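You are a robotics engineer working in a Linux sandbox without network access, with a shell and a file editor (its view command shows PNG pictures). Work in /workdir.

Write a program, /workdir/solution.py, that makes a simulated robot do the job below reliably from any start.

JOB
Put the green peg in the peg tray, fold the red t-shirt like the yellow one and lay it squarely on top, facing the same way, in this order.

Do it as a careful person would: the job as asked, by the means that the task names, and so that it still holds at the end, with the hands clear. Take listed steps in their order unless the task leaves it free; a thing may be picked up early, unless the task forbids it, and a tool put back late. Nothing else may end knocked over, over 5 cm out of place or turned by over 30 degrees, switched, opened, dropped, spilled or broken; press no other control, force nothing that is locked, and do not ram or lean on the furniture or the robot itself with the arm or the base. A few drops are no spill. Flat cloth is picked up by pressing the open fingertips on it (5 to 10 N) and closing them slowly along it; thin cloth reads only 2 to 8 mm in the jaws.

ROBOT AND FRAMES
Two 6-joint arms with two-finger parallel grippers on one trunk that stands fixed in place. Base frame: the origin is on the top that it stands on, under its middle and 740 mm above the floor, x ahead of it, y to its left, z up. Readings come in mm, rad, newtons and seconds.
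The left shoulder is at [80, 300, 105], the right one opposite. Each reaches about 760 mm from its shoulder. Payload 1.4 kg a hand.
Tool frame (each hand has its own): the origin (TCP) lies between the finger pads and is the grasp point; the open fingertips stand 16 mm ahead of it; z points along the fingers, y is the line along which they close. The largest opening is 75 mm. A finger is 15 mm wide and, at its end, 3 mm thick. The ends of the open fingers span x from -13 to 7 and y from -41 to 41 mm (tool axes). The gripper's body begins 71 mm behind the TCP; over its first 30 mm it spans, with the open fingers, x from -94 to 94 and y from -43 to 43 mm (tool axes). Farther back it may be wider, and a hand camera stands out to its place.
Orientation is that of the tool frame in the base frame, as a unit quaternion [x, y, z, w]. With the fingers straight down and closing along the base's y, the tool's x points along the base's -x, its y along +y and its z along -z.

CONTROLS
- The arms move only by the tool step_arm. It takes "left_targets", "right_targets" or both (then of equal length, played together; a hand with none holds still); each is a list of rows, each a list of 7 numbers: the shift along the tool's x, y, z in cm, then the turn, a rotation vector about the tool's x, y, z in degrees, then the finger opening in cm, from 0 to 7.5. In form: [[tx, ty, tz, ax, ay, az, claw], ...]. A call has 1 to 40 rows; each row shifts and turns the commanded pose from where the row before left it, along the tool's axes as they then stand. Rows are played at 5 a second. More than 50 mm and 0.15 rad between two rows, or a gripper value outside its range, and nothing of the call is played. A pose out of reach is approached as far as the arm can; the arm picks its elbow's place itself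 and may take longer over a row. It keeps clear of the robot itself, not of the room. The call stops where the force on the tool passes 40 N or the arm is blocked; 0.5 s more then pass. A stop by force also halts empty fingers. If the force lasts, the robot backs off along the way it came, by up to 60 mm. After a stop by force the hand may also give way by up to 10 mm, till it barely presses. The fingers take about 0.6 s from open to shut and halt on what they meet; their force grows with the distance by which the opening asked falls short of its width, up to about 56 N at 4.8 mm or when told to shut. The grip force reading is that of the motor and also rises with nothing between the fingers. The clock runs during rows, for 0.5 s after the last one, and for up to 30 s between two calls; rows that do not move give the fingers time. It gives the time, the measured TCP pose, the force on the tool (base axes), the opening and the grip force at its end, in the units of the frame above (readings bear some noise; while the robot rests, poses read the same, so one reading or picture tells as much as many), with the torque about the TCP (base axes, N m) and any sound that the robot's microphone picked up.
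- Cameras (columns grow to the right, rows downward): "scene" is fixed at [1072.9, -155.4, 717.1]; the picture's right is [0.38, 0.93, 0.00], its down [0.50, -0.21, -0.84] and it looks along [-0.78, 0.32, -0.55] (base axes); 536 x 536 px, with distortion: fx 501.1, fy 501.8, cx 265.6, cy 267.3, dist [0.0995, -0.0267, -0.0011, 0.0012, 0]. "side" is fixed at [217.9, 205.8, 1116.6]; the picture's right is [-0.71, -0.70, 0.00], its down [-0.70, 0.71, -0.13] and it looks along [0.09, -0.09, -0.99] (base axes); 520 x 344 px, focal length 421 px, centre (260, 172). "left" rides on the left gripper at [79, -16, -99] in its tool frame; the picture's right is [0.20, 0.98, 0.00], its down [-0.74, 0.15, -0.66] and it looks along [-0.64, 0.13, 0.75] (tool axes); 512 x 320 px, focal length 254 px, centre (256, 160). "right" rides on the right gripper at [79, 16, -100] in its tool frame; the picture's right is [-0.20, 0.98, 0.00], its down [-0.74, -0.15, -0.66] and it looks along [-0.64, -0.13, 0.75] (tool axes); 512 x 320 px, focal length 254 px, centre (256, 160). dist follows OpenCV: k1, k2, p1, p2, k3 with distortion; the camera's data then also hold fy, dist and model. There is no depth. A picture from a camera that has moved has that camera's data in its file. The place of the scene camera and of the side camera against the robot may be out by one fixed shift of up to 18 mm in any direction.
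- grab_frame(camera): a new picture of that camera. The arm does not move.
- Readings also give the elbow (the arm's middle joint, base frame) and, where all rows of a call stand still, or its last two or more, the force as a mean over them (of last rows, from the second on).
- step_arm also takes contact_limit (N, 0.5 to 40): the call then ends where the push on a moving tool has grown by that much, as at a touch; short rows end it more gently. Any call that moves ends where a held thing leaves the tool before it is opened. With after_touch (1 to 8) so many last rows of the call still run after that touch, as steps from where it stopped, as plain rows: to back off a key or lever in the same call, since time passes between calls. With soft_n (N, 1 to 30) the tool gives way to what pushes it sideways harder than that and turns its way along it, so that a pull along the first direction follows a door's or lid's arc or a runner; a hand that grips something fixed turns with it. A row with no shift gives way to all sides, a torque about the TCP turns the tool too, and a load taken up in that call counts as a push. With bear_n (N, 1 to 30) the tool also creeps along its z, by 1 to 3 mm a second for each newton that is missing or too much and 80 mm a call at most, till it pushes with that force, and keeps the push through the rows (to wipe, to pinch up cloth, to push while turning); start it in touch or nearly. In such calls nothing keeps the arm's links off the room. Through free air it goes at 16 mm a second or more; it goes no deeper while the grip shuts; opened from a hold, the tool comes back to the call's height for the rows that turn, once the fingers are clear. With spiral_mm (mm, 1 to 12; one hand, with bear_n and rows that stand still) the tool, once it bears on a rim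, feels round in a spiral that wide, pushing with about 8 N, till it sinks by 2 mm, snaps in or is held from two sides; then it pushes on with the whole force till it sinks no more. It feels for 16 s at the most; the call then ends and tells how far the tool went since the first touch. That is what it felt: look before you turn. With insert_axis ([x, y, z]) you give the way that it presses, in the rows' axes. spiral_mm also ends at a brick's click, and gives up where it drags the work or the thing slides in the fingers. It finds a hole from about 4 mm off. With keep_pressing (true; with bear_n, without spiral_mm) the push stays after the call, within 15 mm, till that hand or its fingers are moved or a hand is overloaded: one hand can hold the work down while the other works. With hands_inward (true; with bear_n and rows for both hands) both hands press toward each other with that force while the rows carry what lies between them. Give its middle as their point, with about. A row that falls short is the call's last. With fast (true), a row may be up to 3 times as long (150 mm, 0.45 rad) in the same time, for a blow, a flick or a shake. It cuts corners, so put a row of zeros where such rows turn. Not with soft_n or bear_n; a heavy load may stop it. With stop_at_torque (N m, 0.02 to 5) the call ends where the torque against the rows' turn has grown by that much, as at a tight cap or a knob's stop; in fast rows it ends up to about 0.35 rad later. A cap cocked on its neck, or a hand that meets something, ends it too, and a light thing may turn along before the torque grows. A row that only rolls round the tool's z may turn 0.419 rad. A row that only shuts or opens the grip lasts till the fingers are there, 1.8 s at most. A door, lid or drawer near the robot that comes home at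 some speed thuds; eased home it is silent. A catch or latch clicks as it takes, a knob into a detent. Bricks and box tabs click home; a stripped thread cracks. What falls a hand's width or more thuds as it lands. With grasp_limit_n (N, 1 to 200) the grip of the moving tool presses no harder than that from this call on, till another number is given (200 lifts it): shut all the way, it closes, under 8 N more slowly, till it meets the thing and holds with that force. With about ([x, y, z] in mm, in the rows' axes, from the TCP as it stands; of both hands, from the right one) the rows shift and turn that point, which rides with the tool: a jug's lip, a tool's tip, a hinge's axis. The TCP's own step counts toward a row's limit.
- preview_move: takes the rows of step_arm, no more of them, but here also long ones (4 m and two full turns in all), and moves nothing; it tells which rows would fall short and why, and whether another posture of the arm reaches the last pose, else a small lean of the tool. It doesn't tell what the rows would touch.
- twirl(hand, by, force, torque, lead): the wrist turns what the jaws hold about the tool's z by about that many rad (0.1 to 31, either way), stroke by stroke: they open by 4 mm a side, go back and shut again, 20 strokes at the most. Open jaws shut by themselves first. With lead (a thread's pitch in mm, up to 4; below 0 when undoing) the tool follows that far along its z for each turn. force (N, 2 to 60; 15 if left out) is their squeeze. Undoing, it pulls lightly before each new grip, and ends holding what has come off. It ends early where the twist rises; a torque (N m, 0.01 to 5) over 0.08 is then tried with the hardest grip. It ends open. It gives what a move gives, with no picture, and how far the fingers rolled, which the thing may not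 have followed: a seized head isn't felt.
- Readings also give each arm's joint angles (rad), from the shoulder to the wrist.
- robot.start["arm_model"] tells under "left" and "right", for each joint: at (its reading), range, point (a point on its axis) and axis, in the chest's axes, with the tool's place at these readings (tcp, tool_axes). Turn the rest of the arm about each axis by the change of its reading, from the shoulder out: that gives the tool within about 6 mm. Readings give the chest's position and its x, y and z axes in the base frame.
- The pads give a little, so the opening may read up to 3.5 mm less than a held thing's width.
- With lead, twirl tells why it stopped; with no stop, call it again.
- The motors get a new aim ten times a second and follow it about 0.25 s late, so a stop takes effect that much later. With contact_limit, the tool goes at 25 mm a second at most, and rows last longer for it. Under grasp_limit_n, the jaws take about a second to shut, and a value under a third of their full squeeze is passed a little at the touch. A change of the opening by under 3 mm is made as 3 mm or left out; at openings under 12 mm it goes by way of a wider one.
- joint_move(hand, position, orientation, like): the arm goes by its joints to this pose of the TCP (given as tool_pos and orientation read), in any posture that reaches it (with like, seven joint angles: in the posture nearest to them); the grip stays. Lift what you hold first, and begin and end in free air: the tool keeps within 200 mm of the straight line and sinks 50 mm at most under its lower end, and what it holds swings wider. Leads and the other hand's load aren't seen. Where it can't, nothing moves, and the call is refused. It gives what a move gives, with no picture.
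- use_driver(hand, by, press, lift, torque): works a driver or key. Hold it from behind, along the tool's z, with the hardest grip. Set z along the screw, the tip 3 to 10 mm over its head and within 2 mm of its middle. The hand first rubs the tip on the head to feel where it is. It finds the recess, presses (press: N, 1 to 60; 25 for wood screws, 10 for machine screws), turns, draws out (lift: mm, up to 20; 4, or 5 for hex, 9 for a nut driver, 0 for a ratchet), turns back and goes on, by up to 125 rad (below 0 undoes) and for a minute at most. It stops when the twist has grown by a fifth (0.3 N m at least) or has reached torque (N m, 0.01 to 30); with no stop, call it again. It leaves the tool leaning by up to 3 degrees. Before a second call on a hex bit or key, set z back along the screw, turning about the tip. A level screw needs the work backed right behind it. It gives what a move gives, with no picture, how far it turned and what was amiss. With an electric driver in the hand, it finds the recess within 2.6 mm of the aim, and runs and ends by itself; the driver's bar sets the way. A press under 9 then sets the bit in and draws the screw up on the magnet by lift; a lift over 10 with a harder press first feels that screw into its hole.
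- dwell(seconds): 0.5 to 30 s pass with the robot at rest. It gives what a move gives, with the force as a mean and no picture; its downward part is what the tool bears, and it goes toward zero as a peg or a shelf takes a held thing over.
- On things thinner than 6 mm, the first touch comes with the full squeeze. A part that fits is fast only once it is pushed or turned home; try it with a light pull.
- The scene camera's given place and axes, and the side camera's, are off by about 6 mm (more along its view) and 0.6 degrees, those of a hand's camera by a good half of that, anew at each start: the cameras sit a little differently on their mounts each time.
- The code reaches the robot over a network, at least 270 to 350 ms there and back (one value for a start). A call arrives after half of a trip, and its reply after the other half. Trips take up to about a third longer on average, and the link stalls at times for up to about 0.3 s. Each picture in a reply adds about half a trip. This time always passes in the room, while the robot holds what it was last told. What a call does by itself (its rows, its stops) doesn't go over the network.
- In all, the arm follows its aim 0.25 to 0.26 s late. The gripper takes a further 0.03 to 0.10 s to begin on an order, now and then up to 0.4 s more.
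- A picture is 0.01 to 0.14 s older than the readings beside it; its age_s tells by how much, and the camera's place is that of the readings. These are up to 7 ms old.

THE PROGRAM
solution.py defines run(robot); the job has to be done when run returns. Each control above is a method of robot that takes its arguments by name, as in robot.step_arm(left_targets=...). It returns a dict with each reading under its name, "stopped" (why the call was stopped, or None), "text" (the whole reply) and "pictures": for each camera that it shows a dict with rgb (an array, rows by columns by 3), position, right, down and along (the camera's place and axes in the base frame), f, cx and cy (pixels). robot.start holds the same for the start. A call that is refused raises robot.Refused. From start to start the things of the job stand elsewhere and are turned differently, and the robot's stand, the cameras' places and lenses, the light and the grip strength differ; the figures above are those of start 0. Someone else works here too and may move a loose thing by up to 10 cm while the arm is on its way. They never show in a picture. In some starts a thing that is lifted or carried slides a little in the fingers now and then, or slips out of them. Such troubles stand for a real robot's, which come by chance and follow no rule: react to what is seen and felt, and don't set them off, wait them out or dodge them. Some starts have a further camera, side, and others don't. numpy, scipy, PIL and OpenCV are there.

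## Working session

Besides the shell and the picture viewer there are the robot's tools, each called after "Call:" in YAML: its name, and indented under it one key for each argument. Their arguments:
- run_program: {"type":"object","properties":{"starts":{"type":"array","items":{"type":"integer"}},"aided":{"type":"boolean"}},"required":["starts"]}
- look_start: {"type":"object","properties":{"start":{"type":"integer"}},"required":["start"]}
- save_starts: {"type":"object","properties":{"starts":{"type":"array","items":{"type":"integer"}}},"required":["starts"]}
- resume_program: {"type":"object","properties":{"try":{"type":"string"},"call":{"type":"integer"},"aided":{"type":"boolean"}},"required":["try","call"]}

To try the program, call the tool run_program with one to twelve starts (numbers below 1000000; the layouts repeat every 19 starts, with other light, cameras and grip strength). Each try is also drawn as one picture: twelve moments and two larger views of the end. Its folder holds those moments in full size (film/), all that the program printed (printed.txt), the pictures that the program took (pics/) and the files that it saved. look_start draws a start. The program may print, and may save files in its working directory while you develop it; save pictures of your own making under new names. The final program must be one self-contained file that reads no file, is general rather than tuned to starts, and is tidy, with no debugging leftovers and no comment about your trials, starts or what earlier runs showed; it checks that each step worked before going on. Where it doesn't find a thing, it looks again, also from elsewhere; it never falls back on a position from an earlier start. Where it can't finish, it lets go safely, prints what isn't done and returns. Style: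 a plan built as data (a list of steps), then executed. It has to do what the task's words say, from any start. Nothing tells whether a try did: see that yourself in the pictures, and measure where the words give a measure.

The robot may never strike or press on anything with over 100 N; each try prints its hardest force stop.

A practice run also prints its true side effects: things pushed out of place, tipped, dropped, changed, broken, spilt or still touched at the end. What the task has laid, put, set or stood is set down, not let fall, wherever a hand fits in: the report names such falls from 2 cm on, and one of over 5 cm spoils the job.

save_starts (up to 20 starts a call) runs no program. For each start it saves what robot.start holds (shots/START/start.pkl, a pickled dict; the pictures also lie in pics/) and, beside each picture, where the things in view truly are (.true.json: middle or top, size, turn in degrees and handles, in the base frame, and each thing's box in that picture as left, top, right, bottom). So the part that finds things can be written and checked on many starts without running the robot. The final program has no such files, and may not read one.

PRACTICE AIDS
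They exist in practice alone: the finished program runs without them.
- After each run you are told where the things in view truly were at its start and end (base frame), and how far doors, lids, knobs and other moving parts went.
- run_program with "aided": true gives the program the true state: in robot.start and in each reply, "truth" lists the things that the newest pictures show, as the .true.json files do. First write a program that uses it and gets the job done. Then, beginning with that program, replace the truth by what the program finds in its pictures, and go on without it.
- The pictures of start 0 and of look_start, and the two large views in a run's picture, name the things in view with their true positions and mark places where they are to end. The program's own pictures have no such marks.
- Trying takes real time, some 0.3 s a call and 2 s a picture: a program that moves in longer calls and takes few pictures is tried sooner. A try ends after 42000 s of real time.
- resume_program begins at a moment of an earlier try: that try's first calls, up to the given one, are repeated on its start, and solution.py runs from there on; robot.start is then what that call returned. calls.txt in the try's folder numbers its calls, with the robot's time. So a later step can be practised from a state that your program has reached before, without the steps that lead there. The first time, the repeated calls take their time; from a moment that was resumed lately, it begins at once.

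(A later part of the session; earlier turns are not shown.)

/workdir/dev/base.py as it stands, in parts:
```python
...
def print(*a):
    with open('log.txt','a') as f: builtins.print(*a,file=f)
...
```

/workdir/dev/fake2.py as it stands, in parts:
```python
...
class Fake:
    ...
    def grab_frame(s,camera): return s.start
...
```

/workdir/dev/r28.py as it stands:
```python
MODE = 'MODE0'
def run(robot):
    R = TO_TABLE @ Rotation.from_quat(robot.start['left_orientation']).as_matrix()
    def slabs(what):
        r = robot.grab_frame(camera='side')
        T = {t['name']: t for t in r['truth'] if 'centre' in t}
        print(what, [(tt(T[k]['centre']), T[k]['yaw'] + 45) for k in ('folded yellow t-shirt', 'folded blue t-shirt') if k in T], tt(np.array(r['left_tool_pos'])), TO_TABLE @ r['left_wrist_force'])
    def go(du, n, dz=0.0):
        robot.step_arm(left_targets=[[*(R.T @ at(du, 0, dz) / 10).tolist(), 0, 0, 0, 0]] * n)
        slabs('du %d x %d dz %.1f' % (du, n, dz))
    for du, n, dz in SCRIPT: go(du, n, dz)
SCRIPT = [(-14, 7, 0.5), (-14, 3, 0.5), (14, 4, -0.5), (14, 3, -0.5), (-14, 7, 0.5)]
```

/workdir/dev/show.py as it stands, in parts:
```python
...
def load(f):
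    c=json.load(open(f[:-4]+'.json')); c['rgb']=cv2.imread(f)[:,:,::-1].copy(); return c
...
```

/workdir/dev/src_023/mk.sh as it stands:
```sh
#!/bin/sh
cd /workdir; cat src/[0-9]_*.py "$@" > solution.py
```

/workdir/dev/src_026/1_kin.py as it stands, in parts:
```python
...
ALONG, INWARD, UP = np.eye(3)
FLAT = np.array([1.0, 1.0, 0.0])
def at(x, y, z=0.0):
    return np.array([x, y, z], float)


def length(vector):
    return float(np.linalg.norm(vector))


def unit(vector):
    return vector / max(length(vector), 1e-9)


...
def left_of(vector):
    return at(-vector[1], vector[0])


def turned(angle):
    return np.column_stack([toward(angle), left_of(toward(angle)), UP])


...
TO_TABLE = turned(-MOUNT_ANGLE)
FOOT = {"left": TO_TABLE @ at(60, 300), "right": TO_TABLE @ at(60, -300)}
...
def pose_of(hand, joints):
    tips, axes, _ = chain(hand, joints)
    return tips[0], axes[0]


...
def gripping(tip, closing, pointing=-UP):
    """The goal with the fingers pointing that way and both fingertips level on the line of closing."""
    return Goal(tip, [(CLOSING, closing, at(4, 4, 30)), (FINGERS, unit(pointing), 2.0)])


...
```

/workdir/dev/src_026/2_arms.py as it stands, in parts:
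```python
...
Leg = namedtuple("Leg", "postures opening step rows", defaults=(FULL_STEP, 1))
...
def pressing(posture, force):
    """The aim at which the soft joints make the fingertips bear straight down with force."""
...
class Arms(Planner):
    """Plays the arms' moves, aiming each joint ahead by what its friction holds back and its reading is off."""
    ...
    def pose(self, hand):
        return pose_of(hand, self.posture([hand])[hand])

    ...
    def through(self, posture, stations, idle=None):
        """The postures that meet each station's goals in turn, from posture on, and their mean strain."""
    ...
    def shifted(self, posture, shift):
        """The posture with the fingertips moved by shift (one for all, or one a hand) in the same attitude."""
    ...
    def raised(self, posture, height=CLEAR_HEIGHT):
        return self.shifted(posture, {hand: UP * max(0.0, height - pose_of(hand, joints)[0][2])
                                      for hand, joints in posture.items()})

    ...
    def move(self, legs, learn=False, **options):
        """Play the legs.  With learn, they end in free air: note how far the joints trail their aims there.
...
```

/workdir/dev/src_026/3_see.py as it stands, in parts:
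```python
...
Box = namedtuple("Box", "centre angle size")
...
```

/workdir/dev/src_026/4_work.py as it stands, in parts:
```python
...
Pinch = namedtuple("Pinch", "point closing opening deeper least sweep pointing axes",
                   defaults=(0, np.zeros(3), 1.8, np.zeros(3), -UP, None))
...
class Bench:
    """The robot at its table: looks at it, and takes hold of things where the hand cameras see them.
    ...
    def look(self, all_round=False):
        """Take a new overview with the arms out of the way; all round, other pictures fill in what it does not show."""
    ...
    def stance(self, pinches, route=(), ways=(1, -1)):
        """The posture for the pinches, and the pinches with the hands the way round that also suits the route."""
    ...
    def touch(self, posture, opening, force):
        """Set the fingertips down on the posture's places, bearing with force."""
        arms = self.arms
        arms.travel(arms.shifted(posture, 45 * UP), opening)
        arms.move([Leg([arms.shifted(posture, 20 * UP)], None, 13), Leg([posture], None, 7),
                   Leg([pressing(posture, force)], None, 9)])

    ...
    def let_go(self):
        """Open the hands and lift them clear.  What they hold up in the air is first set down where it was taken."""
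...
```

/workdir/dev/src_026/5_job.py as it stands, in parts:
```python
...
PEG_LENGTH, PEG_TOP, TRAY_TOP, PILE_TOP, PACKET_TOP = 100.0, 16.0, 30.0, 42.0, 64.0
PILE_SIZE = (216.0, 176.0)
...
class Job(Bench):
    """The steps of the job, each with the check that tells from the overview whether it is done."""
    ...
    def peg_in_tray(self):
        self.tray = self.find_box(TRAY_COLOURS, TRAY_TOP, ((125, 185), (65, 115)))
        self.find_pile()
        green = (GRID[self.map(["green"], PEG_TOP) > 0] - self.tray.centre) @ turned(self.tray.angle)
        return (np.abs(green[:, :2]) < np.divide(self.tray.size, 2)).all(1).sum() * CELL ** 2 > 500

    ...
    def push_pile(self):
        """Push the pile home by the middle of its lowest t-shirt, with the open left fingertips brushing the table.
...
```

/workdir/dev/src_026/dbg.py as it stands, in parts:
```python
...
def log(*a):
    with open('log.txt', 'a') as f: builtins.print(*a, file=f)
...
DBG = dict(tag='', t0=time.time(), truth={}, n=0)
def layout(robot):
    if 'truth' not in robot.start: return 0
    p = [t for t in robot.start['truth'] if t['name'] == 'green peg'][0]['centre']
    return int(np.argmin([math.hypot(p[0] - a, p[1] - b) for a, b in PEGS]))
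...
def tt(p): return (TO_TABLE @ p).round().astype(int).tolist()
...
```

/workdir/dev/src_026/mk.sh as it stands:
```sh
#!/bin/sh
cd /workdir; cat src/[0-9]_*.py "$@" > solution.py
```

```bash
cd /workdir; sed -i "s/, tt(np.array(r\['left_tool_pos'\])), TO_TABLE @ r\['left_wrist_force'\])/)/" dev/r28.py; grep -n "real\|TRIAL" runs/027_start263/log.txt | grep -B5 "slip   40" | cut -c1-100; grep -n "" runs/027_start263/calls.txt | sed -n 45,58p
```

```text
87:TRIAL lead -42 force  7 step 14 dir +1 rel0    4 | yellow   34 blue   35 slip   -1 | z 36 [-8.8  
88:[107.7s real 386] put_peg rows 6  
90:[110.1s real 392] put_peg rows 7  
92:[112.2s real 398] put_peg rows 6  
94:[113.6s real 403] put_peg rows 3  
96:TRIAL lead  42 force  3 step 14 dir -1 rel0    4 | yellow   44 blue    4 slip   40 | z 39 [ 6.4 -
45:45 100.5 s step_arm
46:46 102.8 s step_arm
47:47 105.0 s step_arm
48:48 105.4 s grab_frame
49:49 107.7 s step_arm
50:50 110.1 s step_arm
51:51 112.2 s step_arm
52:52 113.6 s step_arm
53:53 114.0 s grab_frame
54:54 116.3 s step_arm
55:55 118.8 s step_arm
56:56 121.0 s step_arm
57:57 123.1 s step_arm
58:58 123.4 s grab_frame
```

```bash
cd /workdir; cat > dev/r29.py <<'E'
def run(robot):
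    arms = Arms(robot)
    arms.offsets['left'][3:] = np.radians([-3.2, 1.7, 4.3]); arms.offsets['right'][3:] = np.radians([-2.9, -0.4, 2.2])
    arms.lead['left'] -= arms.offsets['left']
    job = Bench.__new__(Job); job.arms = arms
    def slabs(what):
        r = robot.grab_frame(camera='side')
        T = {t['name']: t for t in r['truth'] if 'centre' in t}
        print(what, [(tt(T[k]['centre']), T[k]['yaw'] + 45) for k in ('folded yellow t-shirt', 'folded blue t-shirt') if k in T], arms.pose('left')[0], TO_TABLE @ arms.reading['left_wrist_force'])
    centre, goal = at(612, -170), at(430, -175)
    way = unit(goal - centre)
    lead = 42 * way - 9 * INWARD + PILE_TOP * UP
    places = np.linspace(centre + lead, goal + lead + 27 * way, 6)
    posture, spots = job.stance({"left": Pinch(places[0], left_of(unit((places.mean(0) - FOOT["left"]) * FLAT)))})
    turns = np.linspace(0, math.radians(-10), len(places))
    postures = arms.through(posture, [{"left": gripping(place, turned(turn) @ spots["left"].closing)} for place, turn in zip(places, turns)])[0]
    a, b, c = arms.shifted(posture, 20 * UP)['left'], posture['left'], pressing(posture, 14)['left']
    ld = np.zeros(6) - arms.offsets['left']
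    for ch in (b - a, c - b): ld = np.select([ch > 0.002, ch < -0.002], arms.lead['left'], ld)
    arms.aim['left'] = pose_of('left', c + ld)
    slabs('start')
    arms.move([Leg([pressing(one, 14) for one in postures[:4]], 0, 14)]); slabs('drag')
    arms.move([Leg([pressing(one, 14) for one in postures[4:]], 0, 14)]); slabs('on')
E
src/mk.sh src/dbg.py dev/r29.py
```

```text
(no output)
```

Call:
resume_program:
  try: "026_start271"
  call: 60
  aided: true

```text
start 271: the program ran to its end; ended at 154 s after 5 calls; force stops 0; side effects: wj pile was pushed out of place; wj pile is still touched; picture: runs/029_start271/film.png
truly, at the start (base frame, mm): green peg middle [181.0, -95.0, 8.0], turned 174.0 degrees; peg tray top [321.0, 423.0, 5.0], turned 76.0 degrees; red t-shirt middle [230.0, 71.0, 26.0], its own corners (two of the hem, then the upper outer ends) [[219.0, 87.0, 1.0], [213.0, 20.0, 1.0], [210.0, -22.0, 5.0], [219.0, 169.0, 1.0]], the middle of its top edge [163.0, -23.0, 1.0], 24% lying open; folded yellow t-shirt middle [541.0, 309.0, 31.0], turned 52.0 degrees; folded blue t-shirt middle [536.0, 304.0, 10.0], turned 50.0 degrees; peg tray middle [321.0, 423.0, 15.0], turned 76.0 degrees; blue peg middle [301.0, 433.0, 13.0], turned 79.0 degrees
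truly, at the end (base frame, mm): green peg middle [343.0, 415.0, 13.0], turned -103.0 degrees; peg tray top [325.0, 423.0, 5.0], turned 75.0 degrees; red t-shirt middle [273.0, -31.0, -1.0], its own corners (two of the hem, then the upper outer ends) [[205.0, 118.0, 2.0], [419.0, -59.0, -39.0], [382.0, -119.0, -123.0], [176.0, 116.0, 7.0]], the middle of its top edge [372.0, 43.0, 2.0], 46% lying open; folded yellow t-shirt middle [423.0, 176.0, 28.0], turned 45.0 degrees; folded blue t-shirt middle [423.0, 174.0, 10.0], turned 43.0 degrees; peg tray middle [325.0, 423.0, 15.0], turned 75.0 degrees; blue peg middle [304.0, 433.0, 13.0], turned 79.0 degrees
start [([601, -164, 28], 97.0), ([594, -164, 10], 95.0)] [ 573.  -181.4   33.1] [ 4.6 -4.3 17.5]
drag [([512, -168, 28], 94.0), ([508, -168, 10], 92.0)] [ 482.4 -184.9   33.2] [ 6.2 -4.8 12.1]
on [([424, -175, 28], 90.0), ([422, -176, 10], 88.0)] [ 392.6 -188.4   32.9] [ 6.2 -4.6 11.4]
```

```bash
cd /workdir; sed -i "s/^SCRIPT = .*/SCRIPT = [(-10, 2, 0), (10, 3, 0), (10, 3, 0), (10, 3, 0), (-10, 5, 0)]/" dev/r28.py; src/mk.sh src/dbg.py dev/r28.py
```

```text
(no output)
```

Call:
resume_program:
  try: "027_start263"
  call: 51
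  aided: true

```text
start 263: the program ran to its end; ended at 123 s after 10 calls; force stops 0; side effects: wj pile was pushed out of place; wj pile is still touched; picture: runs/030_start263/film.png
truly, at the start (base frame, mm): green peg middle [233.0, -151.0, 8.0], turned -134.0 degrees; peg tray top [401.0, 396.0, 5.0], turned 48.0 degrees; red t-shirt middle [354.0, 79.0, 26.0], its own corners (two of the hem, then the upper outer ends) [[345.0, 96.0, 1.0], [333.0, 30.0, 1.0], [326.0, -12.0, 5.0], [353.0, 178.0, 1.0]], the middle of its top edge [279.0, -8.0, 1.0], 24% lying open; peg tray middle [401.0, 396.0, 15.0], turned 48.0 degrees; blue peg middle [388.0, 415.0, 13.0], turned 51.0 degrees; folded yellow t-shirt middle [578.0, 270.0, 31.0], turned 44.0 degrees; folded blue t-shirt middle [578.0, 267.0, 10.0], turned 42.0 degrees
truly, at the end (base frame, mm): green peg middle [233.0, -151.0, 8.0], turned -134.0 degrees; peg tray top [401.0, 396.0, 5.0], turned 48.0 degrees; red t-shirt middle [354.0, 79.0, 26.0], its own corners (two of the hem, then the upper outer ends) [[345.0, 96.0, 1.0], [333.0, 30.0, 1.0], [326.0, -12.0, 5.0], [353.0, 178.0, 1.0]], the middle of its top edge [279.0, -8.0, 1.0], 24% lying open; folded yellow t-shirt middle [468.0, 231.0, 29.0], turned 53.0 degrees; folded blue t-shirt middle [487.0, 255.0, 10.0], turned 49.0 degrees; peg tray middle [401.0, 396.0, 15.0], turned 48.0 degrees; blue peg middle [388.0, 415.0, 13.0], turned 51.0 degrees
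du -10 x 2 dz 0.0 [([515, -170, 29], 98.0), ([547, -167, 10], 94.0)]
du 10 x 3 dz 0.0 [([515, -170, 31], 98.0), ([547, -167, 10], 94.0)]
du 10 x 3 dz 0.0 [([519, -171, 31], 98.0), ([550, -167, 10], 94.0)]
du 10 x 3 dz 0.0 [([520, -171, 31], 98.0), ([552, -167, 10], 94.0)]
du -10 x 5 dz 0.0 [([494, -168, 29], 98.0), ([525, -164, 10], 94.0)]
```

```bash
cd /workdir; grep -h "SLAB" runs/020_start95/log.txt runs/021_start129/log.txt runs/024_start125/log.txt runs/021_start116/log.txt; grep -h "   pile" runs/020_start95/log.txt | head -1;  grep -h "   pile" runs/021_start129/log.txt | head -1
```

```text
   SLAB [('yellow', [411, -226, 31], 90.0), ('blue', [436, -228, 10], 87.0)]
   SLAB [('yellow', [617, -202, 31], 93.0), ('blue', [619, -208, 10], 93.0)]
   SLAB [('yellow', [638, -205, 31], 85.0), ('blue', [631, -211, 10], 89.0)]
   SLAB [('yellow', [636, -221, 31], 99.0), ('blue', [626, -222, 10], 96.0)]
   SLAB [('yellow', [426, -226, 31], 95.0), ('blue', [431, -227, 10], 93.0)]
   SLAB [('yellow', [426, -226, 31], 95.0), ('blue', [431, -227, 10], 93.0)]
   SLAB [('yellow', [426, -226, 31], 95.0), ('blue', [431, -227, 10], 93.0)]
   SLAB [('yellow', [426, -226, 31], 95.0), ('blue', [431, -227, 10], 93.0)]
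   SLAB [('yellow', [426, -226, 31], 95.0), ('blue', [431, -227, 10], 93.0)]
   SLAB [('yellow', [426, -226, 31], 95.0), ('blue', [431, -227, 10], 93.0)]
   SLAB [('yellow', [435, -187, 10], 82.0), ('blue', [762, -163, 10], 93.0)]
   SLAB [('yellow', [772, -151, 10], 104.0), ('blue', [951, -129, 10], 100.0)]
   SLAB [('yellow', [424, -228, 31], 84.0), ('blue', [426, -231, 10], 81.0)]
   SLAB [('yellow', [420, -228, 31], 82.0), ('blue', [424, -229, 10], 79.0)]
   SLAB [('yellow', [420, -228, 31], 82.0), ('blue', [424, -229, 10], 79.0)]
   SLAB [('yellow', [420, -228, 31], 82.0), ('blue', [424, -229, 10], 79.0)]
   SLAB [('yellow', [420, -228, 31], 82.0), ('blue', [424, -229, 10], 79.0)]
   SLAB [('yellow', [420, -228, 31], 82.0), ('blue', [424, -229, 10], 79.0)]
   pile [ 622. -232.   39.] 91 true []
   pile [ 582. -218.   39.] 95 true []
```

```bash
cd /workdir; python3 - <<'E'
import json,glob,numpy as np
T=np.array([[1,1,0],[-1,1,0],[0,0,2**.5]])/2**.5
for s in range(19):
    d={}
    for f in glob.glob(f'shots/{s}/pics/*.true.json')+glob.glob(f'shots/{s}/*.true.json'):
        j=json.load(open(f)); j=j if isinstance(j,list) else j.get('things',j)
        for t in j:
            if 'centre' in t: d[t['name']]=t
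    r=max((T@np.array(p))[0] for p in d['red t-shirt']['own_corners']); y=T@d['folded yellow t-shirt']['centre']
    print(s, round(r), y.round(), 'drag', round(y[0]-max(r+135,430)))
E
```

```text
0 349 [ 635. -222.   31.] drag 151
1 414 [ 592. -218.   31.] drag 43
2 453 [ 717. -221.   31.] drag 129
3 381 [ 764. -169.   31.] drag 248
4 362 [ 692. -177.   31.] drag 195
5 274 [ 601. -164.   31.] drag 171
6 528 [ 765. -165.   31.] drag 102
7 466 [ 758. -219.   31.] drag 157
8 473 [ 792. -158.   31.] drag 184
9 454 [ 737. -219.   31.] drag 148
10 398 [ 576. -219.   31.] drag 42
11 479 [ 781. -161.   31.] drag 167
12 392 [ 649. -211.   31.] drag 122
13 423 [ 621. -170.   31.] drag 63
14 470 [ 703. -206.   31.] drag 98
15 286 [ 571. -216.   31.] drag 141
16 375 [ 600. -218.   31.] drag 89
17 173 [ 457. -217.   31.] drag 27
18 460 [ 583. -216.   31.] drag -12
```

```bash
cd /workdir; cat > dev/r31.py <<'E'
def run(robot):
    n = layout(robot); job = Job(robot); arms = job.arms
    log('VARIANT', n)
    K = ('folded yellow t-shirt', 'folded blue t-shirt')
    DBG['truth'].update({t['name']: t for t in robot.start['truth'] if 'centre' in t})
    def slabs():
        for cam in ('side', 'scene', 'left'):
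            T = {t['name']: t for t in robot.grab_frame(camera=cam)['truth'] if 'centre' in t}
            DBG['truth'].update(T)
            if all(k in T for k in K): break
        return [TO_TABLE @ DBG['truth'][k]['centre'] for k in K]
    def box(): 
        t = DBG['truth'][K[0]]; return Box(TO_TABLE @ t['centre'] * FLAT + 39 * UP, math.radians(t['yaw'] + 45), PILE_SIZE)
    job.look(); job.peg_in_tray()
    job.home = home = box()
    r = max((TO_TABLE @ p)[0] for p in DBG['truth']['red t-shirt']['own_corners'])
    goal = at(max(r + 140, 430), home.centre[1])
    def draw(goal, angle, force, ahead, stage, name):
        pile = box(); way = unit((goal - pile.centre) * FLAT)
        lead = ahead * way - 9 * INWARD + PILE_TOP * UP
        a, b = pile.centre * FLAT + lead, goal * FLAT + lead + 27 * way
        places = np.linspace(a, b, math.ceil(length(b - a) / 42) + 1)
        posture, spots = job.stance({"left": Pinch(places[0], left_of(unit((places.mean(0) - FOOT["left"]) * FLAT)))})
        turns = np.linspace(0, np.clip(angle - pile.angle, -0.25, 0.25), len(places))
        postures = arms.through(posture, [{"left": gripping(place, turned(turn) @ spots["left"].closing)} for place, turn in zip(places, turns)])[0]
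        job.touch(posture, 0, force)
        y, b = [TO_TABLE @ DBG['truth'][k]['centre'] for k in K]; out = []; rel0 = (y - b)[0]
        for group in ([[p] for p in postures[1:]] if stage else [postures]):
            arms.move([Leg([pressing(one, force) for one in group], 0, 14)])
            if stage:
                y1, b1 = slabs(); out.append((round((y1 - y) @ way), round((y1 - y - b1 + b) @ way))); y, b = y1, b1
        arms.move([Leg([arms.shifted(arms.posture(["left"]), 25 * UP)], 0, 14), Leg([arms.raised(postures[-1], 90)], 0)])
        y1, b1 = slabs(); out.append((round((y1 - y) @ way), round((y1 - y - b1 + b) @ way)))
        log('TRIAL', name, 'force', force, 'rel0 %d' % rel0, out, 'short %d' % ((goal - y1) @ way), 'angle', round(math.degrees(box().angle - angle)))
        return (y1 - b1)[0]
    t0 = time.time()
    for k in range(18):
        try:
            rel = draw(goal, math.radians(88), (14, 21)[k % 2], 42, True, 'in')
            job.pile = box(); job.push_pile(); y, b = slabs(); arms.boxes = [job.tray]
            log('TRIAL push rel %d -> %d' % (rel, (y - b)[0]), (y - home.centre).round()[:2], round(math.degrees(box().angle - home.angle)))
            if abs((y - b)[0]) > 45 or y[0] - goal[0] < 60: break
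        except Setback as e:
            log('SETBACK', e); job.let_go(); slabs()
        if time.time() - t0 > 3600: break
E
src/mk.sh src/dbg.py dev/r31.py
```

```text
(no output)
```

Call:
run_program:
  starts: [271,125,95,129,250,251,252,254,255,256,136,137]
  aided: true

```text
start 271: the program ran to its end; ended at 261 s after 153 calls; force stops 0; side effects: wj pile was pushed out of place; picture: runs/031_start271/film.png
truly, at the start (base frame, mm): green peg middle [181.0, -95.0, 8.0], turned 174.0 degrees; peg tray top [321.0, 423.0, 5.0], turned 76.0 degrees; red t-shirt middle [230.0, 71.0, 26.0], its own corners (two of the hem, then the upper outer ends) [[219.0, 87.0, 1.0], [213.0, 20.0, 1.0], [210.0, -22.0, 5.0], [219.0, 169.0, 1.0]], the middle of its top edge [163.0, -23.0, 1.0], 24% lying open; folded yellow t-shirt middle [541.0, 309.0, 31.0], turned 52.0 degrees; folded blue t-shirt middle [536.0, 304.0, 10.0], turned 50.0 degrees; peg tray middle [321.0, 423.0, 15.0], turned 76.0 degrees; blue peg middle [301.0, 433.0, 13.0], turned 79.0 degrees
truly, at the end (base frame, mm): green peg middle [181.0, -95.0, 8.0], turned 174.0 degrees; peg tray top [321.0, 423.0, 5.0], turned 76.0 degrees; red t-shirt middle [261.0, 262.0, 19.0], its own corners (two of the hem, then the upper outer ends) [[247.0, 248.0, 1.0], [310.0, 270.0, 2.0], [347.0, 277.0, 8.0], [146.0, 219.0, 1.0]], the middle of its top edge [374.0, 240.0, 7.0], 24% lying open; folded yellow t-shirt middle [557.0, 256.0, 31.0], turned 11.0 degrees; folded blue t-shirt middle [560.0, 250.0, 10.0], turned 10.0 degrees; peg tray middle [321.0, 423.0, 15.0], turned 76.0 degrees; blue peg middle [301.0, 433.0, 13.0], turned 79.0 degrees

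start 125: the program ran to its end; ended at 220 s after 87 calls; force stops 0; side effects: wj pile was pushed out of place; picture: runs/031_start125/film.png
truly, at the start (base frame, mm): green peg middle [171.0, 18.0, 8.0], turned -142.0 degrees; peg tray top [388.0, 495.0, 5.0], turned 28.0 degrees; red t-shirt middle [348.0, 209.0, 26.0], its own corners (two of the hem, then the upper outer ends) [[343.0, 227.0, 1.0], [314.0, 167.0, 1.0], [296.0, 129.0, 5.0], [373.0, 304.0, 1.0]], the middle of its top edge [252.0, 145.0, 1.0], 24% lying open; peg tray middle [388.0, 495.0, 15.0], turned 28.0 degrees; blue peg middle [382.0, 516.0, 13.0], turned 31.0 degrees; folded yellow t-shirt middle [666.0, 438.0, 31.0], turned 51.0 degrees; folded blue t-shirt middle [661.0, 433.0, 10.0], turned 49.0 degrees
truly, at the end (base frame, mm): green peg middle [171.0, 18.0, 8.0], turned -142.0 degrees; peg tray top [388.0, 495.0, 5.0], turned 28.0 degrees; red t-shirt middle [348.0, 209.0, 26.0], its own corners (two of the hem, then the upper outer ends) [[343.0, 227.0, 1.0], [314.0, 167.0, 1.0], [296.0, 129.0, 5.0], [373.0, 304.0, 1.0]], the middle of its top edge [252.0, 145.0, 1.0], 24% lying open; folded yellow t-shirt middle [682.0, 369.0, 31.0], turned 72.0 degrees; folded blue t-shirt middle [685.0, 370.0, 10.0], turned 68.0 degrees; peg tray middle [388.0, 495.0, 15.0], turned 28.0 degrees; blue peg middle [382.0, 516.0, 13.0], turned 31.0 degrees

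start 95: the program ran to its end; ended at 261 s after 151 calls; force stops 0; side effects: none; picture: runs/031_start95/film.png
truly, at the start (base frame, mm): green peg middle [252.0, -82.0, 8.0], turned 65.0 degrees; peg tray top [421.0, 533.0, 5.0], turned 42.0 degrees; red t-shirt middle [318.0, 105.0, 26.0], its own corners (two of the hem, then the upper outer ends) [[306.0, 119.0, 1.0], [310.0, 52.0, 1.0], [313.0, 10.0, 5.0], [293.0, 200.0, 1.0]], the middle of its top edge [266.0, 2.0, 1.0], 24% lying open; folded yellow t-shirt middle [606.0, 292.0, 31.0], turned 46.0 degrees; folded blue t-shirt middle [605.0, 289.0, 10.0], turned 43.0 degrees; peg tray middle [421.0, 533.0, 15.0], turned 42.0 degrees; blue peg middle [410.0, 552.0, 13.0], turned 45.0 degrees
truly, at the end (base frame, mm): green peg middle [252.0, -82.0, 8.0], turned 65.0 degrees; peg tray top [421.0, 533.0, 5.0], turned 42.0 degrees; red t-shirt middle [386.0, 224.0, 20.0], its own corners (two of the hem, then the upper outer ends) [[394.0, 223.0, 1.0], [451.0, 199.0, 1.0], [484.0, 183.0, 11.0], [349.0, 321.0, 1.0]], the middle of its top edge [314.0, 89.0, 3.0], 29% lying open; folded yellow t-shirt middle [610.0, 278.0, 31.0], turned 39.0 degrees; folded blue t-shirt middle [611.0, 280.0, 10.0], turned 44.0 degrees; peg tray middle [421.0, 533.0, 15.0], turned 42.0 degrees; blue peg middle [410.0, 552.0, 13.0], turned 45.0 degrees

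start 129: the program ran to its end; ended at 213 s after 127 calls; force stops 0; side effects: none; picture: runs/031_start129/film.png
truly, at the start (base frame, mm): green peg middle [247.0, -120.0, 8.0], turned -99.0 degrees; peg tray top [412.0, 441.0, 5.0], turned 23.0 degrees; red t-shirt middle [297.0, 48.0, 26.0], its own corners (two of the hem, then the upper outer ends) [[283.0, 61.0, 1.0], [293.0, -5.0, 1.0], [300.0, -47.0, 5.0], [264.0, 141.0, 1.0]], the middle of its top edge [255.0, -58.0, 1.0], 24% lying open; peg tray middle [412.0, 441.0, 15.0], turned 23.0 degrees; folded yellow t-shirt middle [557.0, 251.0, 31.0], turned 50.0 degrees; blue peg middle [408.0, 463.0, 13.0], turned 26.0 degrees; folded blue t-shirt middle [552.0, 247.0, 10.0], turned 48.0 degrees
truly, at the end (base frame, mm): green peg middle [247.0, -120.0, 8.0], turned -99.0 degrees; peg tray top [412.0, 441.0, 5.0], turned 23.0 degrees; red t-shirt middle [403.0, 204.0, 19.0], its own corners (two of the hem, then the upper outer ends) [[395.0, 223.0, 1.0], [385.0, 151.0, 1.0], [375.0, 110.0, 6.0], [407.0, 326.0, 1.0]], the middle of its top edge [331.0, 106.0, 2.0], 25% lying open; folded yellow t-shirt middle [579.0, 233.0, 31.0], turned 23.0 degrees; folded blue t-shirt middle [581.0, 234.0, 10.0], turned 26.0 degrees; peg tray middle [412.0, 441.0, 15.0], turned 23.0 degrees; blue peg middle [408.0, 463.0, 13.0], turned 26.0 degrees

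start 250: the program crashed; ended at 210 s after 107 calls; force stops 2, the hardest at 40 N; side effects: wj pile was pushed out of place; picture: runs/031_start250/film.png
truly, at the start (base frame, mm): green peg middle [315.0, -24.0, 8.0], turned 12.0 degrees; peg tray top [390.0, 568.0, 5.0], turned 9.0 degrees; red t-shirt middle [294.0, 173.0, 26.0], its own corners (two of the hem, then the upper outer ends) [[281.0, 187.0, 1.0], [284.0, 121.0, 1.0], [287.0, 78.0, 5.0], [270.0, 269.0, 1.0]], the middle of its top edge [241.0, 71.0, 1.0], 24% lying open; peg tray middle [390.0, 568.0, 15.0], turned 9.0 degrees; folded yellow t-shirt middle [660.0, 421.0, 31.0], turned 41.0 degrees; folded blue t-shirt middle [661.0, 420.0, 10.0], turned 39.0 degrees; blue peg middle [391.0, 590.0, 13.0], turned 12.0 degrees
truly, at the end (base frame, mm): green peg middle [315.0, -24.0, 8.0], turned 12.0 degrees; peg tray top [390.0, 568.0, 5.0], turned 9.0 degrees; red t-shirt middle [306.0, 239.0, 24.0], its own corners (two of the hem, then the upper outer ends) [[301.0, 255.0, 1.0], [294.0, 188.0, 1.0], [286.0, 147.0, 6.0], [332.0, 352.0, 1.0]], the middle of its top edge [239.0, 146.0, 4.0], 23% lying open; folded yellow t-shirt middle [494.0, 230.0, 31.0], turned 56.0 degrees; folded blue t-shirt middle [483.0, 235.0, 10.0], turned 53.0 degrees; peg tray middle [390.0, 568.0, 15.0], turned 9.0 degrees
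Traceback (most recent call last):
  File "solution.py", line 1411, in run
    job.pile = box(); job.push_pile(); y, b = slabs(); arms.boxes = [job.tray]
                      ~~~~~~~~~~~~~^^
  File "solution.py", line 1036, in push_pile
    arms.move([Leg([posture], 72, 14)])
    ~~~~~~~~~^^^^^^^^^^^^^^^^^^^^^^^^^^
  File "solution.py", line 1301, in outer
    r = inner(self, *a, **k); return r
  File "solution.py", line 361, in move
    self.play(paths, fast=any(leg.step > FULL_STEP for leg in legs), **options)
    ~~~~~~~~~^^^^^^^^^^^^^^^^^^^^^^^^^^^^^^^^^^^^^^^^^^^^^^^^^^^^^^^^^^^^^^^^^^
  File "solution.py", line 1301, in outer
    r = inner(self, *a, **k); return r
  File "solution.py", line 395, in play
    raise Setback(stopped or "a pose was out of reach")
<run_path>.Setback: stopped in row 3 (left hand): the force on the tool passed its limit at 40 N (the readings are from after the stop); the commanded pose is now the measured one

During handling of the above exception, another exception occurred:

Traceback (most recent call last):
  File "solution.py", line 1415, in run
    log('SETBACK', e); job.let_go(); slabs()
                       ~~~~~~~~~~^^
  File "solution.py", line 885, in let_go
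    arms.move([Leg([arms.shifted(posture, 2 * UP)], 40, rows=3), Leg([arms.raised(posture)], 40, 30)],
    ~~~~~~~~~^^^^^^^^^^^^^^^^^^^^^^^^^^^^^^^^^^^^^^^^^^^^^^^^^^^^^^^^^^^^^^^^^^^^^^^^^^^^^^^^^^^^^^^^^
  File "solution.py", line 1301, in outer
    r = inner(self, *a, **k); return r
  File "solution.py", line 361, in move
    self.play(paths, fast=any(leg.step > FULL_STEP for leg in legs), **options)
    ~~~~~~~~~^^^^^^^^^^^^^^^^^^^^^^^^^^^^^^^^^^^^^^^^^^^^^^^^^^^^^^^^^^^^^^^^^^
  File "solution.py", line 1301, in outer
    r = inner(self, *a, **k); return r
  File "solution.py", line 395, in play
    raise Setback(stopped or "a pose was out of reach")
<run_path>.Setback: a pose was out of reach

start 251: the program ran to its end; ended at 233 s after 142 calls; force stops 0; side effects: none; picture: runs/031_start251/film.png
truly, at the start (base frame, mm): green peg middle [235.0, -58.0, 8.0], turned 9.0 degrees; peg tray top [349.0, 503.0, 5.0], turned 50.0 degrees; red t-shirt middle [322.0, 81.0, 26.0], its own corners (two of the hem, then the upper outer ends) [[316.0, 99.0, 1.0], [296.0, 35.0, 1.0], [283.0, -5.0, 5.0], [333.0, 179.0, 1.0]], the middle of its top edge [237.0, 4.0, 1.0], 24% lying open; peg tray middle [349.0, 503.0, 15.0], turned 50.0 degrees; folded yellow t-shirt middle [615.0, 364.0, 31.0], turned 46.0 degrees; folded blue t-shirt middle [614.0, 361.0, 10.0], turned 43.0 degrees; blue peg middle [336.0, 521.0, 13.0], turned 53.0 degrees
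truly, at the end (base frame, mm): green peg middle [235.0, -58.0, 8.0], turned 9.0 degrees; peg tray top [349.0, 503.0, 5.0], turned 50.0 degrees; red t-shirt middle [504.0, 248.0, 18.0], its own corners (two of the hem, then the upper outer ends) [[489.0, 258.0, 1.0], [498.0, 190.0, 1.0], [498.0, 149.0, 7.0], [493.0, 369.0, 1.0]], the middle of its top edge [445.0, 146.0, 2.0], 26% lying open; folded yellow t-shirt middle [634.0, 366.0, 31.0], turned 42.0 degrees; folded blue t-shirt middle [639.0, 371.0, 10.0], turned 39.0 degrees; peg tray middle [349.0, 503.0, 15.0], turned 50.0 degrees; blue peg middle [336.0, 521.0, 13.0], turned 53.0 degrees

start 252: the program ran to its end; ended at 264 s after 153 calls; force stops 0; side effects: wj pile was pushed out of place; picture: runs/031_start252/film.png
truly, at the start (base frame, mm): green peg middle [181.0, -95.0, 8.0], turned 174.0 degrees; peg tray top [321.0, 423.0, 5.0], turned 76.0 degrees; red t-shirt middle [230.0, 71.0, 26.0], its own corners (two of the hem, then the upper outer ends) [[219.0, 87.0, 1.0], [213.0, 20.0, 1.0], [210.0, -22.0, 5.0], [219.0, 169.0, 1.0]], the middle of its top edge [163.0, -23.0, 1.0], 24% lying open; folded yellow t-shirt middle [541.0, 309.0, 31.0], turned 52.0 degrees; folded blue t-shirt middle [536.0, 304.0, 10.0], turned 50.0 degrees; peg tray middle [321.0, 423.0, 15.0], turned 76.0 degrees; blue peg middle [301.0, 433.0, 13.0], turned 79.0 degrees
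truly, at the end (base frame, mm): green peg middle [181.0, -95.0, 8.0], turned 174.0 degrees; peg tray top [321.0, 423.0, 5.0], turned 76.0 degrees; red t-shirt middle [321.0, 268.0, 19.0], its own corners (two of the hem, then the upper outer ends) [[301.0, 259.0, 1.0], [372.0, 270.0, 2.0], [414.0, 269.0, 8.0], [194.0, 242.0, 1.0]], the middle of its top edge [426.0, 206.0, 3.0], 25% lying open; folded yellow t-shirt middle [572.0, 257.0, 31.0], turned 7.0 degrees; folded blue t-shirt middle [572.0, 250.0, 10.0], turned 9.0 degrees; peg tray middle [321.0, 423.0, 15.0], turned 76.0 degrees; blue peg middle [301.0, 433.0, 13.0], turned 79.0 degrees

start 254: the program ran to its end; ended at 225 s after 84 calls; force stops 0; side effects: wj pile was pushed out of place; picture: runs/031_start254/film.png
truly, at the start (base frame, mm): green peg middle [225.0, 153.0, 8.0], turned -87.0 degrees; peg tray top [386.0, 538.0, 5.0], turned 30.0 degrees; red t-shirt middle [406.0, 141.0, 26.0], its own corners (two of the hem, then the upper outer ends) [[400.0, 159.0, 1.0], [377.0, 96.0, 1.0], [363.0, 56.0, 5.0], [420.0, 239.0, 1.0]], the middle of its top edge [317.0, 67.0, 1.0], 24% lying open; peg tray middle [386.0, 538.0, 15.0], turned 30.0 degrees; blue peg middle [379.0, 560.0, 13.0], turned 33.0 degrees; folded yellow t-shirt middle [691.0, 381.0, 31.0], turned 52.0 degrees; folded blue t-shirt middle [685.0, 376.0, 10.0], turned 50.0 degrees
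truly, at the end (base frame, mm): green peg middle [225.0, 153.0, 8.0], turned -87.0 degrees; peg tray top [386.0, 538.0, 5.0], turned 30.0 degrees; red t-shirt middle [406.0, 141.0, 26.0], its own corners (two of the hem, then the upper outer ends) [[400.0, 159.0, 1.0], [377.0, 96.0, 1.0], [363.0, 56.0, 5.0], [420.0, 239.0, 1.0]], the middle of its top edge [317.0, 67.0, 1.0], 24% lying open; folded yellow t-shirt middle [710.0, 251.0, 31.0], turned 99.0 degrees; folded blue t-shirt middle [713.0, 263.0, 10.0], turned 90.0 degrees; peg tray middle [386.0, 538.0, 15.0], turned 30.0 degrees; blue peg middle [379.0, 560.0, 13.0], turned 33.0 degrees

start 255: the program crashed; ended at 118 s after 44 calls; force stops 0; side effects: wj pile is still touched; picture: runs/031_start255/film.png
truly, at the start (base frame, mm): green peg middle [117.0, 15.0, 8.0], turned 165.0 degrees; peg tray top [410.0, 508.0, 5.0], turned 29.0 degrees; red t-shirt middle [405.0, 144.0, 26.0], its own corners (two of the hem, then the upper outer ends) [[401.0, 162.0, 1.0], [372.0, 102.0, 1.0], [355.0, 63.0, 5.0], [429.0, 240.0, 1.0]], the middle of its top edge [310.0, 79.0, 1.0], 24% lying open; peg tray middle [410.0, 508.0, 15.0], turned 29.0 degrees; blue peg middle [404.0, 530.0, 13.0], turned 32.0 degrees; folded yellow t-shirt middle [672.0, 448.0, 31.0], turned 46.0 degrees; folded blue t-shirt middle [671.0, 445.0, 10.0], turned 43.0 degrees
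truly, at the end (base frame, mm): green peg middle [117.0, 15.0, 8.0], turned 165.0 degrees; peg tray top [410.0, 508.0, 5.0], turned 29.0 degrees; red t-shirt middle [405.0, 144.0, 26.0], its own corners (two of the hem, then the upper outer ends) [[401.0, 162.0, 1.0], [372.0, 102.0, 1.0], [355.0, 63.0, 5.0], [429.0, 240.0, 1.0]], the middle of its top edge [310.0, 79.0, 1.0], 24% lying open; folded yellow t-shirt middle [676.0, 392.0, 29.0], turned 62.0 degrees; folded blue t-shirt middle [672.0, 398.0, 10.0], turned 56.0 degrees; peg tray middle [410.0, 508.0, 15.0], turned 29.0 degrees; blue peg middle [404.0, 530.0, 13.0], turned 32.0 degrees
Traceback (most recent call last):
  File "solution.py", line 1410, in run
    rel = draw(goal, math.radians(88), (14, 21)[k % 2], 42, True, 'in')
  File "solution.py", line 1397, in draw
    job.touch(posture, 0, force)
    ~~~~~~~~~^^^^^^^^^^^^^^^^^^^
  File "solution.py", line 820, in touch
    arms.move([Leg([arms.shifted(posture, 20 * UP)], None, 13), Leg([posture], None, 7),
    ~~~~~~~~~^^^^^^^^^^^^^^^^^^^^^^^^^^^^^^^^^^^^^^^^^^^^^^^^^^^^^^^^^^^^^^^^^^^^^^^^^^^
  File "solution.py", line 1301, in outer
    r = inner(self, *a, **k); return r
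  File "solution.py", line 361, in move
    self.play(paths, fast=any(leg.step > FULL_STEP for leg in legs), **options)
    ~~~~~~~~~^^^^^^^^^^^^^^^^^^^^^^^^^^^^^^^^^^^^^^^^^^^^^^^^^^^^^^^^^^^^^^^^^^
  File "solution.py", line 1301, in outer
    r = inner(self, *a, **k); return r
  File "solution.py", line 395, in play
    raise Setback(stopped or "a pose was out of reach")
<run_path>.Setback: stopped in row 22 (left hand): the arm was blocked (hand on something outside); the commanded pose is now the measured one

During handling of the above exception, another exception occurred:

Traceback (most recent call last):
  File "solution.py", line 1415, in run
    log('SETBACK', e); job.let_go(); slabs()
                       ~~~~~~~~~~^^
  File "solution.py", line 885, in let_go
    arms.move([Leg([arms.shifted(posture, 2 * UP)], 40, rows=3), Leg([arms.raised(posture)], 40, 30)],
    ~~~~~~~~~^^^^^^^^^^^^^^^^^^^^^^^^^^^^^^^^^^^^^^^^^^^^^^^^^^^^^^^^^^^^^^^^^^^^^^^^^^^^^^^^^^^^^^^^^
  File "solution.py", line 1301, in outer
    r = inner(self, *a, **k); return r
  File "solution.py", line 361, in move
    self.play(paths, fast=any(leg.step > FULL_STEP for leg in legs), **options)
    ~~~~~~~~~^^^^^^^^^^^^^^^^^^^^^^^^^^^^^^^^^^^^^^^^^^^^^^^^^^^^^^^^^^^^^^^^^^
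  File "solution.py", line 1301, in outer
    r = inner(self, *a, **k); return r
  File "solution.py", line 395, in play
    raise Setback(stopped or "a pose was out of reach")
<run_path>.Setback: a pose was out of reach

start 256: the program ran to its end; ended at 255 s after 103 calls; force stops 0; side effects: wj pile was pushed out of place; picture: runs/031_start256/film.png
truly, at the start (base frame, mm): green peg middle [317.0, -69.0, 8.0], turned -4.0 degrees; peg tray top [485.0, 485.0, 5.0], turned 32.0 degrees; red t-shirt middle [353.0, 203.0, 26.0], its own corners (two of the hem, then the upper outer ends) [[342.0, 218.0, 1.0], [336.0, 152.0, 1.0], [334.0, 110.0, 5.0], [341.0, 301.0, 1.0]], the middle of its top edge [287.0, 109.0, 1.0], 24% lying open; peg tray middle [485.0, 485.0, 15.0], turned 32.0 degrees; blue peg middle [477.0, 506.0, 13.0], turned 35.0 degrees; folded yellow t-shirt middle [676.0, 366.0, 31.0], turned 45.0 degrees; folded blue t-shirt middle [675.0, 363.0, 10.0], turned 43.0 degrees
truly, at the end (base frame, mm): green peg middle [317.0, -69.0, 8.0], turned -4.0 degrees; peg tray top [485.0, 485.0, 5.0], turned 32.0 degrees; red t-shirt middle [353.0, 203.0, 26.0], its own corners (two of the hem, then the upper outer ends) [[342.0, 218.0, 1.0], [336.0, 152.0, 1.0], [334.0, 110.0, 5.0], [341.0, 301.0, 1.0]], the middle of its top edge [287.0, 109.0, 1.0], 24% lying open; folded yellow t-shirt middle [691.0, 288.0, 31.0], turned 73.0 degrees; folded blue t-shirt middle [695.0, 303.0, 10.0], turned 67.0 degrees; peg tray middle [485.0, 485.0, 15.0], turned 32.0 degrees; blue peg middle [477.0, 506.0, 13.0], turned 35.0 degrees

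start 136: the program ran to its end; ended at 326 s after 168 calls; force stops 0; side effects: none; picture: runs/031_start136/film.png
truly, at the start (base frame, mm): green peg middle [315.0, -24.0, 8.0], turned 12.0 degrees; peg tray top [390.0, 568.0, 5.0], turned 9.0 degrees; red t-shirt middle [294.0, 173.0, 26.0], its own corners (two of the hem, then the upper outer ends) [[281.0, 187.0, 1.0], [284.0, 121.0, 1.0], [287.0, 78.0, 5.0], [270.0, 269.0, 1.0]], the middle of its top edge [241.0, 71.0, 1.0], 24% lying open; peg tray middle [390.0, 568.0, 15.0], turned 9.0 degrees; folded yellow t-shirt middle [660.0, 421.0, 31.0], turned 41.0 degrees; folded blue t-shirt middle [661.0, 420.0, 10.0], turned 39.0 degrees; blue peg middle [391.0, 590.0, 13.0], turned 12.0 degrees
truly, at the end (base frame, mm): green peg middle [315.0, -24.0, 8.0], turned 12.0 degrees; peg tray top [390.0, 568.0, 5.0], turned 9.0 degrees; red t-shirt middle [462.0, 280.0, 18.0], its own corners (two of the hem, then the upper outer ends) [[465.0, 256.0, 2.0], [490.0, 319.0, 2.0], [525.0, 355.0, 5.0], [384.0, 201.0, 1.0]], the middle of its top edge [597.0, 285.0, 2.0], 27% lying open; folded yellow t-shirt middle [648.0, 401.0, 31.0], turned 62.0 degrees; folded blue t-shirt middle [644.0, 410.0, 10.0], turned 62.0 degrees; peg tray middle [390.0, 568.0, 15.0], turned 9.0 degrees; blue peg middle [391.0, 590.0, 13.0], turned 12.0 degrees

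start 137: the program ran to its end; ended at 215 s after 120 calls; force stops 0; side effects: none; picture: runs/031_start137/film.png
truly, at the start (base frame, mm): green peg middle [235.0, -58.0, 8.0], turned 9.0 degrees; peg tray top [349.0, 503.0, 5.0], turned 50.0 degrees; red t-shirt middle [322.0, 81.0, 26.0], its own corners (two of the hem, then the upper outer ends) [[316.0, 99.0, 1.0], [296.0, 35.0, 1.0], [283.0, -5.0, 5.0], [333.0, 179.0, 1.0]], the middle of its top edge [237.0, 4.0, 1.0], 24% lying open; peg tray middle [349.0, 503.0, 15.0], turned 50.0 degrees; folded yellow t-shirt middle [615.0, 364.0, 31.0], turned 46.0 degrees; folded blue t-shirt middle [614.0, 361.0, 10.0], turned 43.0 degrees; blue peg middle [336.0, 521.0, 13.0], turned 53.0 degrees
truly, at the end (base frame, mm): green peg middle [235.0, -58.0, 8.0], turned 9.0 degrees; peg tray top [349.0, 503.0, 5.0], turned 50.0 degrees; red t-shirt middle [501.0, 255.0, 18.0], its own corners (two of the hem, then the upper outer ends) [[484.0, 267.0, 1.0], [496.0, 198.0, 1.0], [497.0, 156.0, 7.0], [487.0, 374.0, 1.0]], the middle of its top edge [449.0, 151.0, 2.0], 25% lying open; folded yellow t-shirt middle [646.0, 360.0, 31.0], turned 38.0 degrees; folded blue t-shirt middle [651.0, 368.0, 10.0], turned 35.0 degrees; peg tray middle [349.0, 503.0, 15.0], turned 50.0 degrees; blue peg middle [336.0, 521.0, 13.0], turned 53.0 degrees
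```

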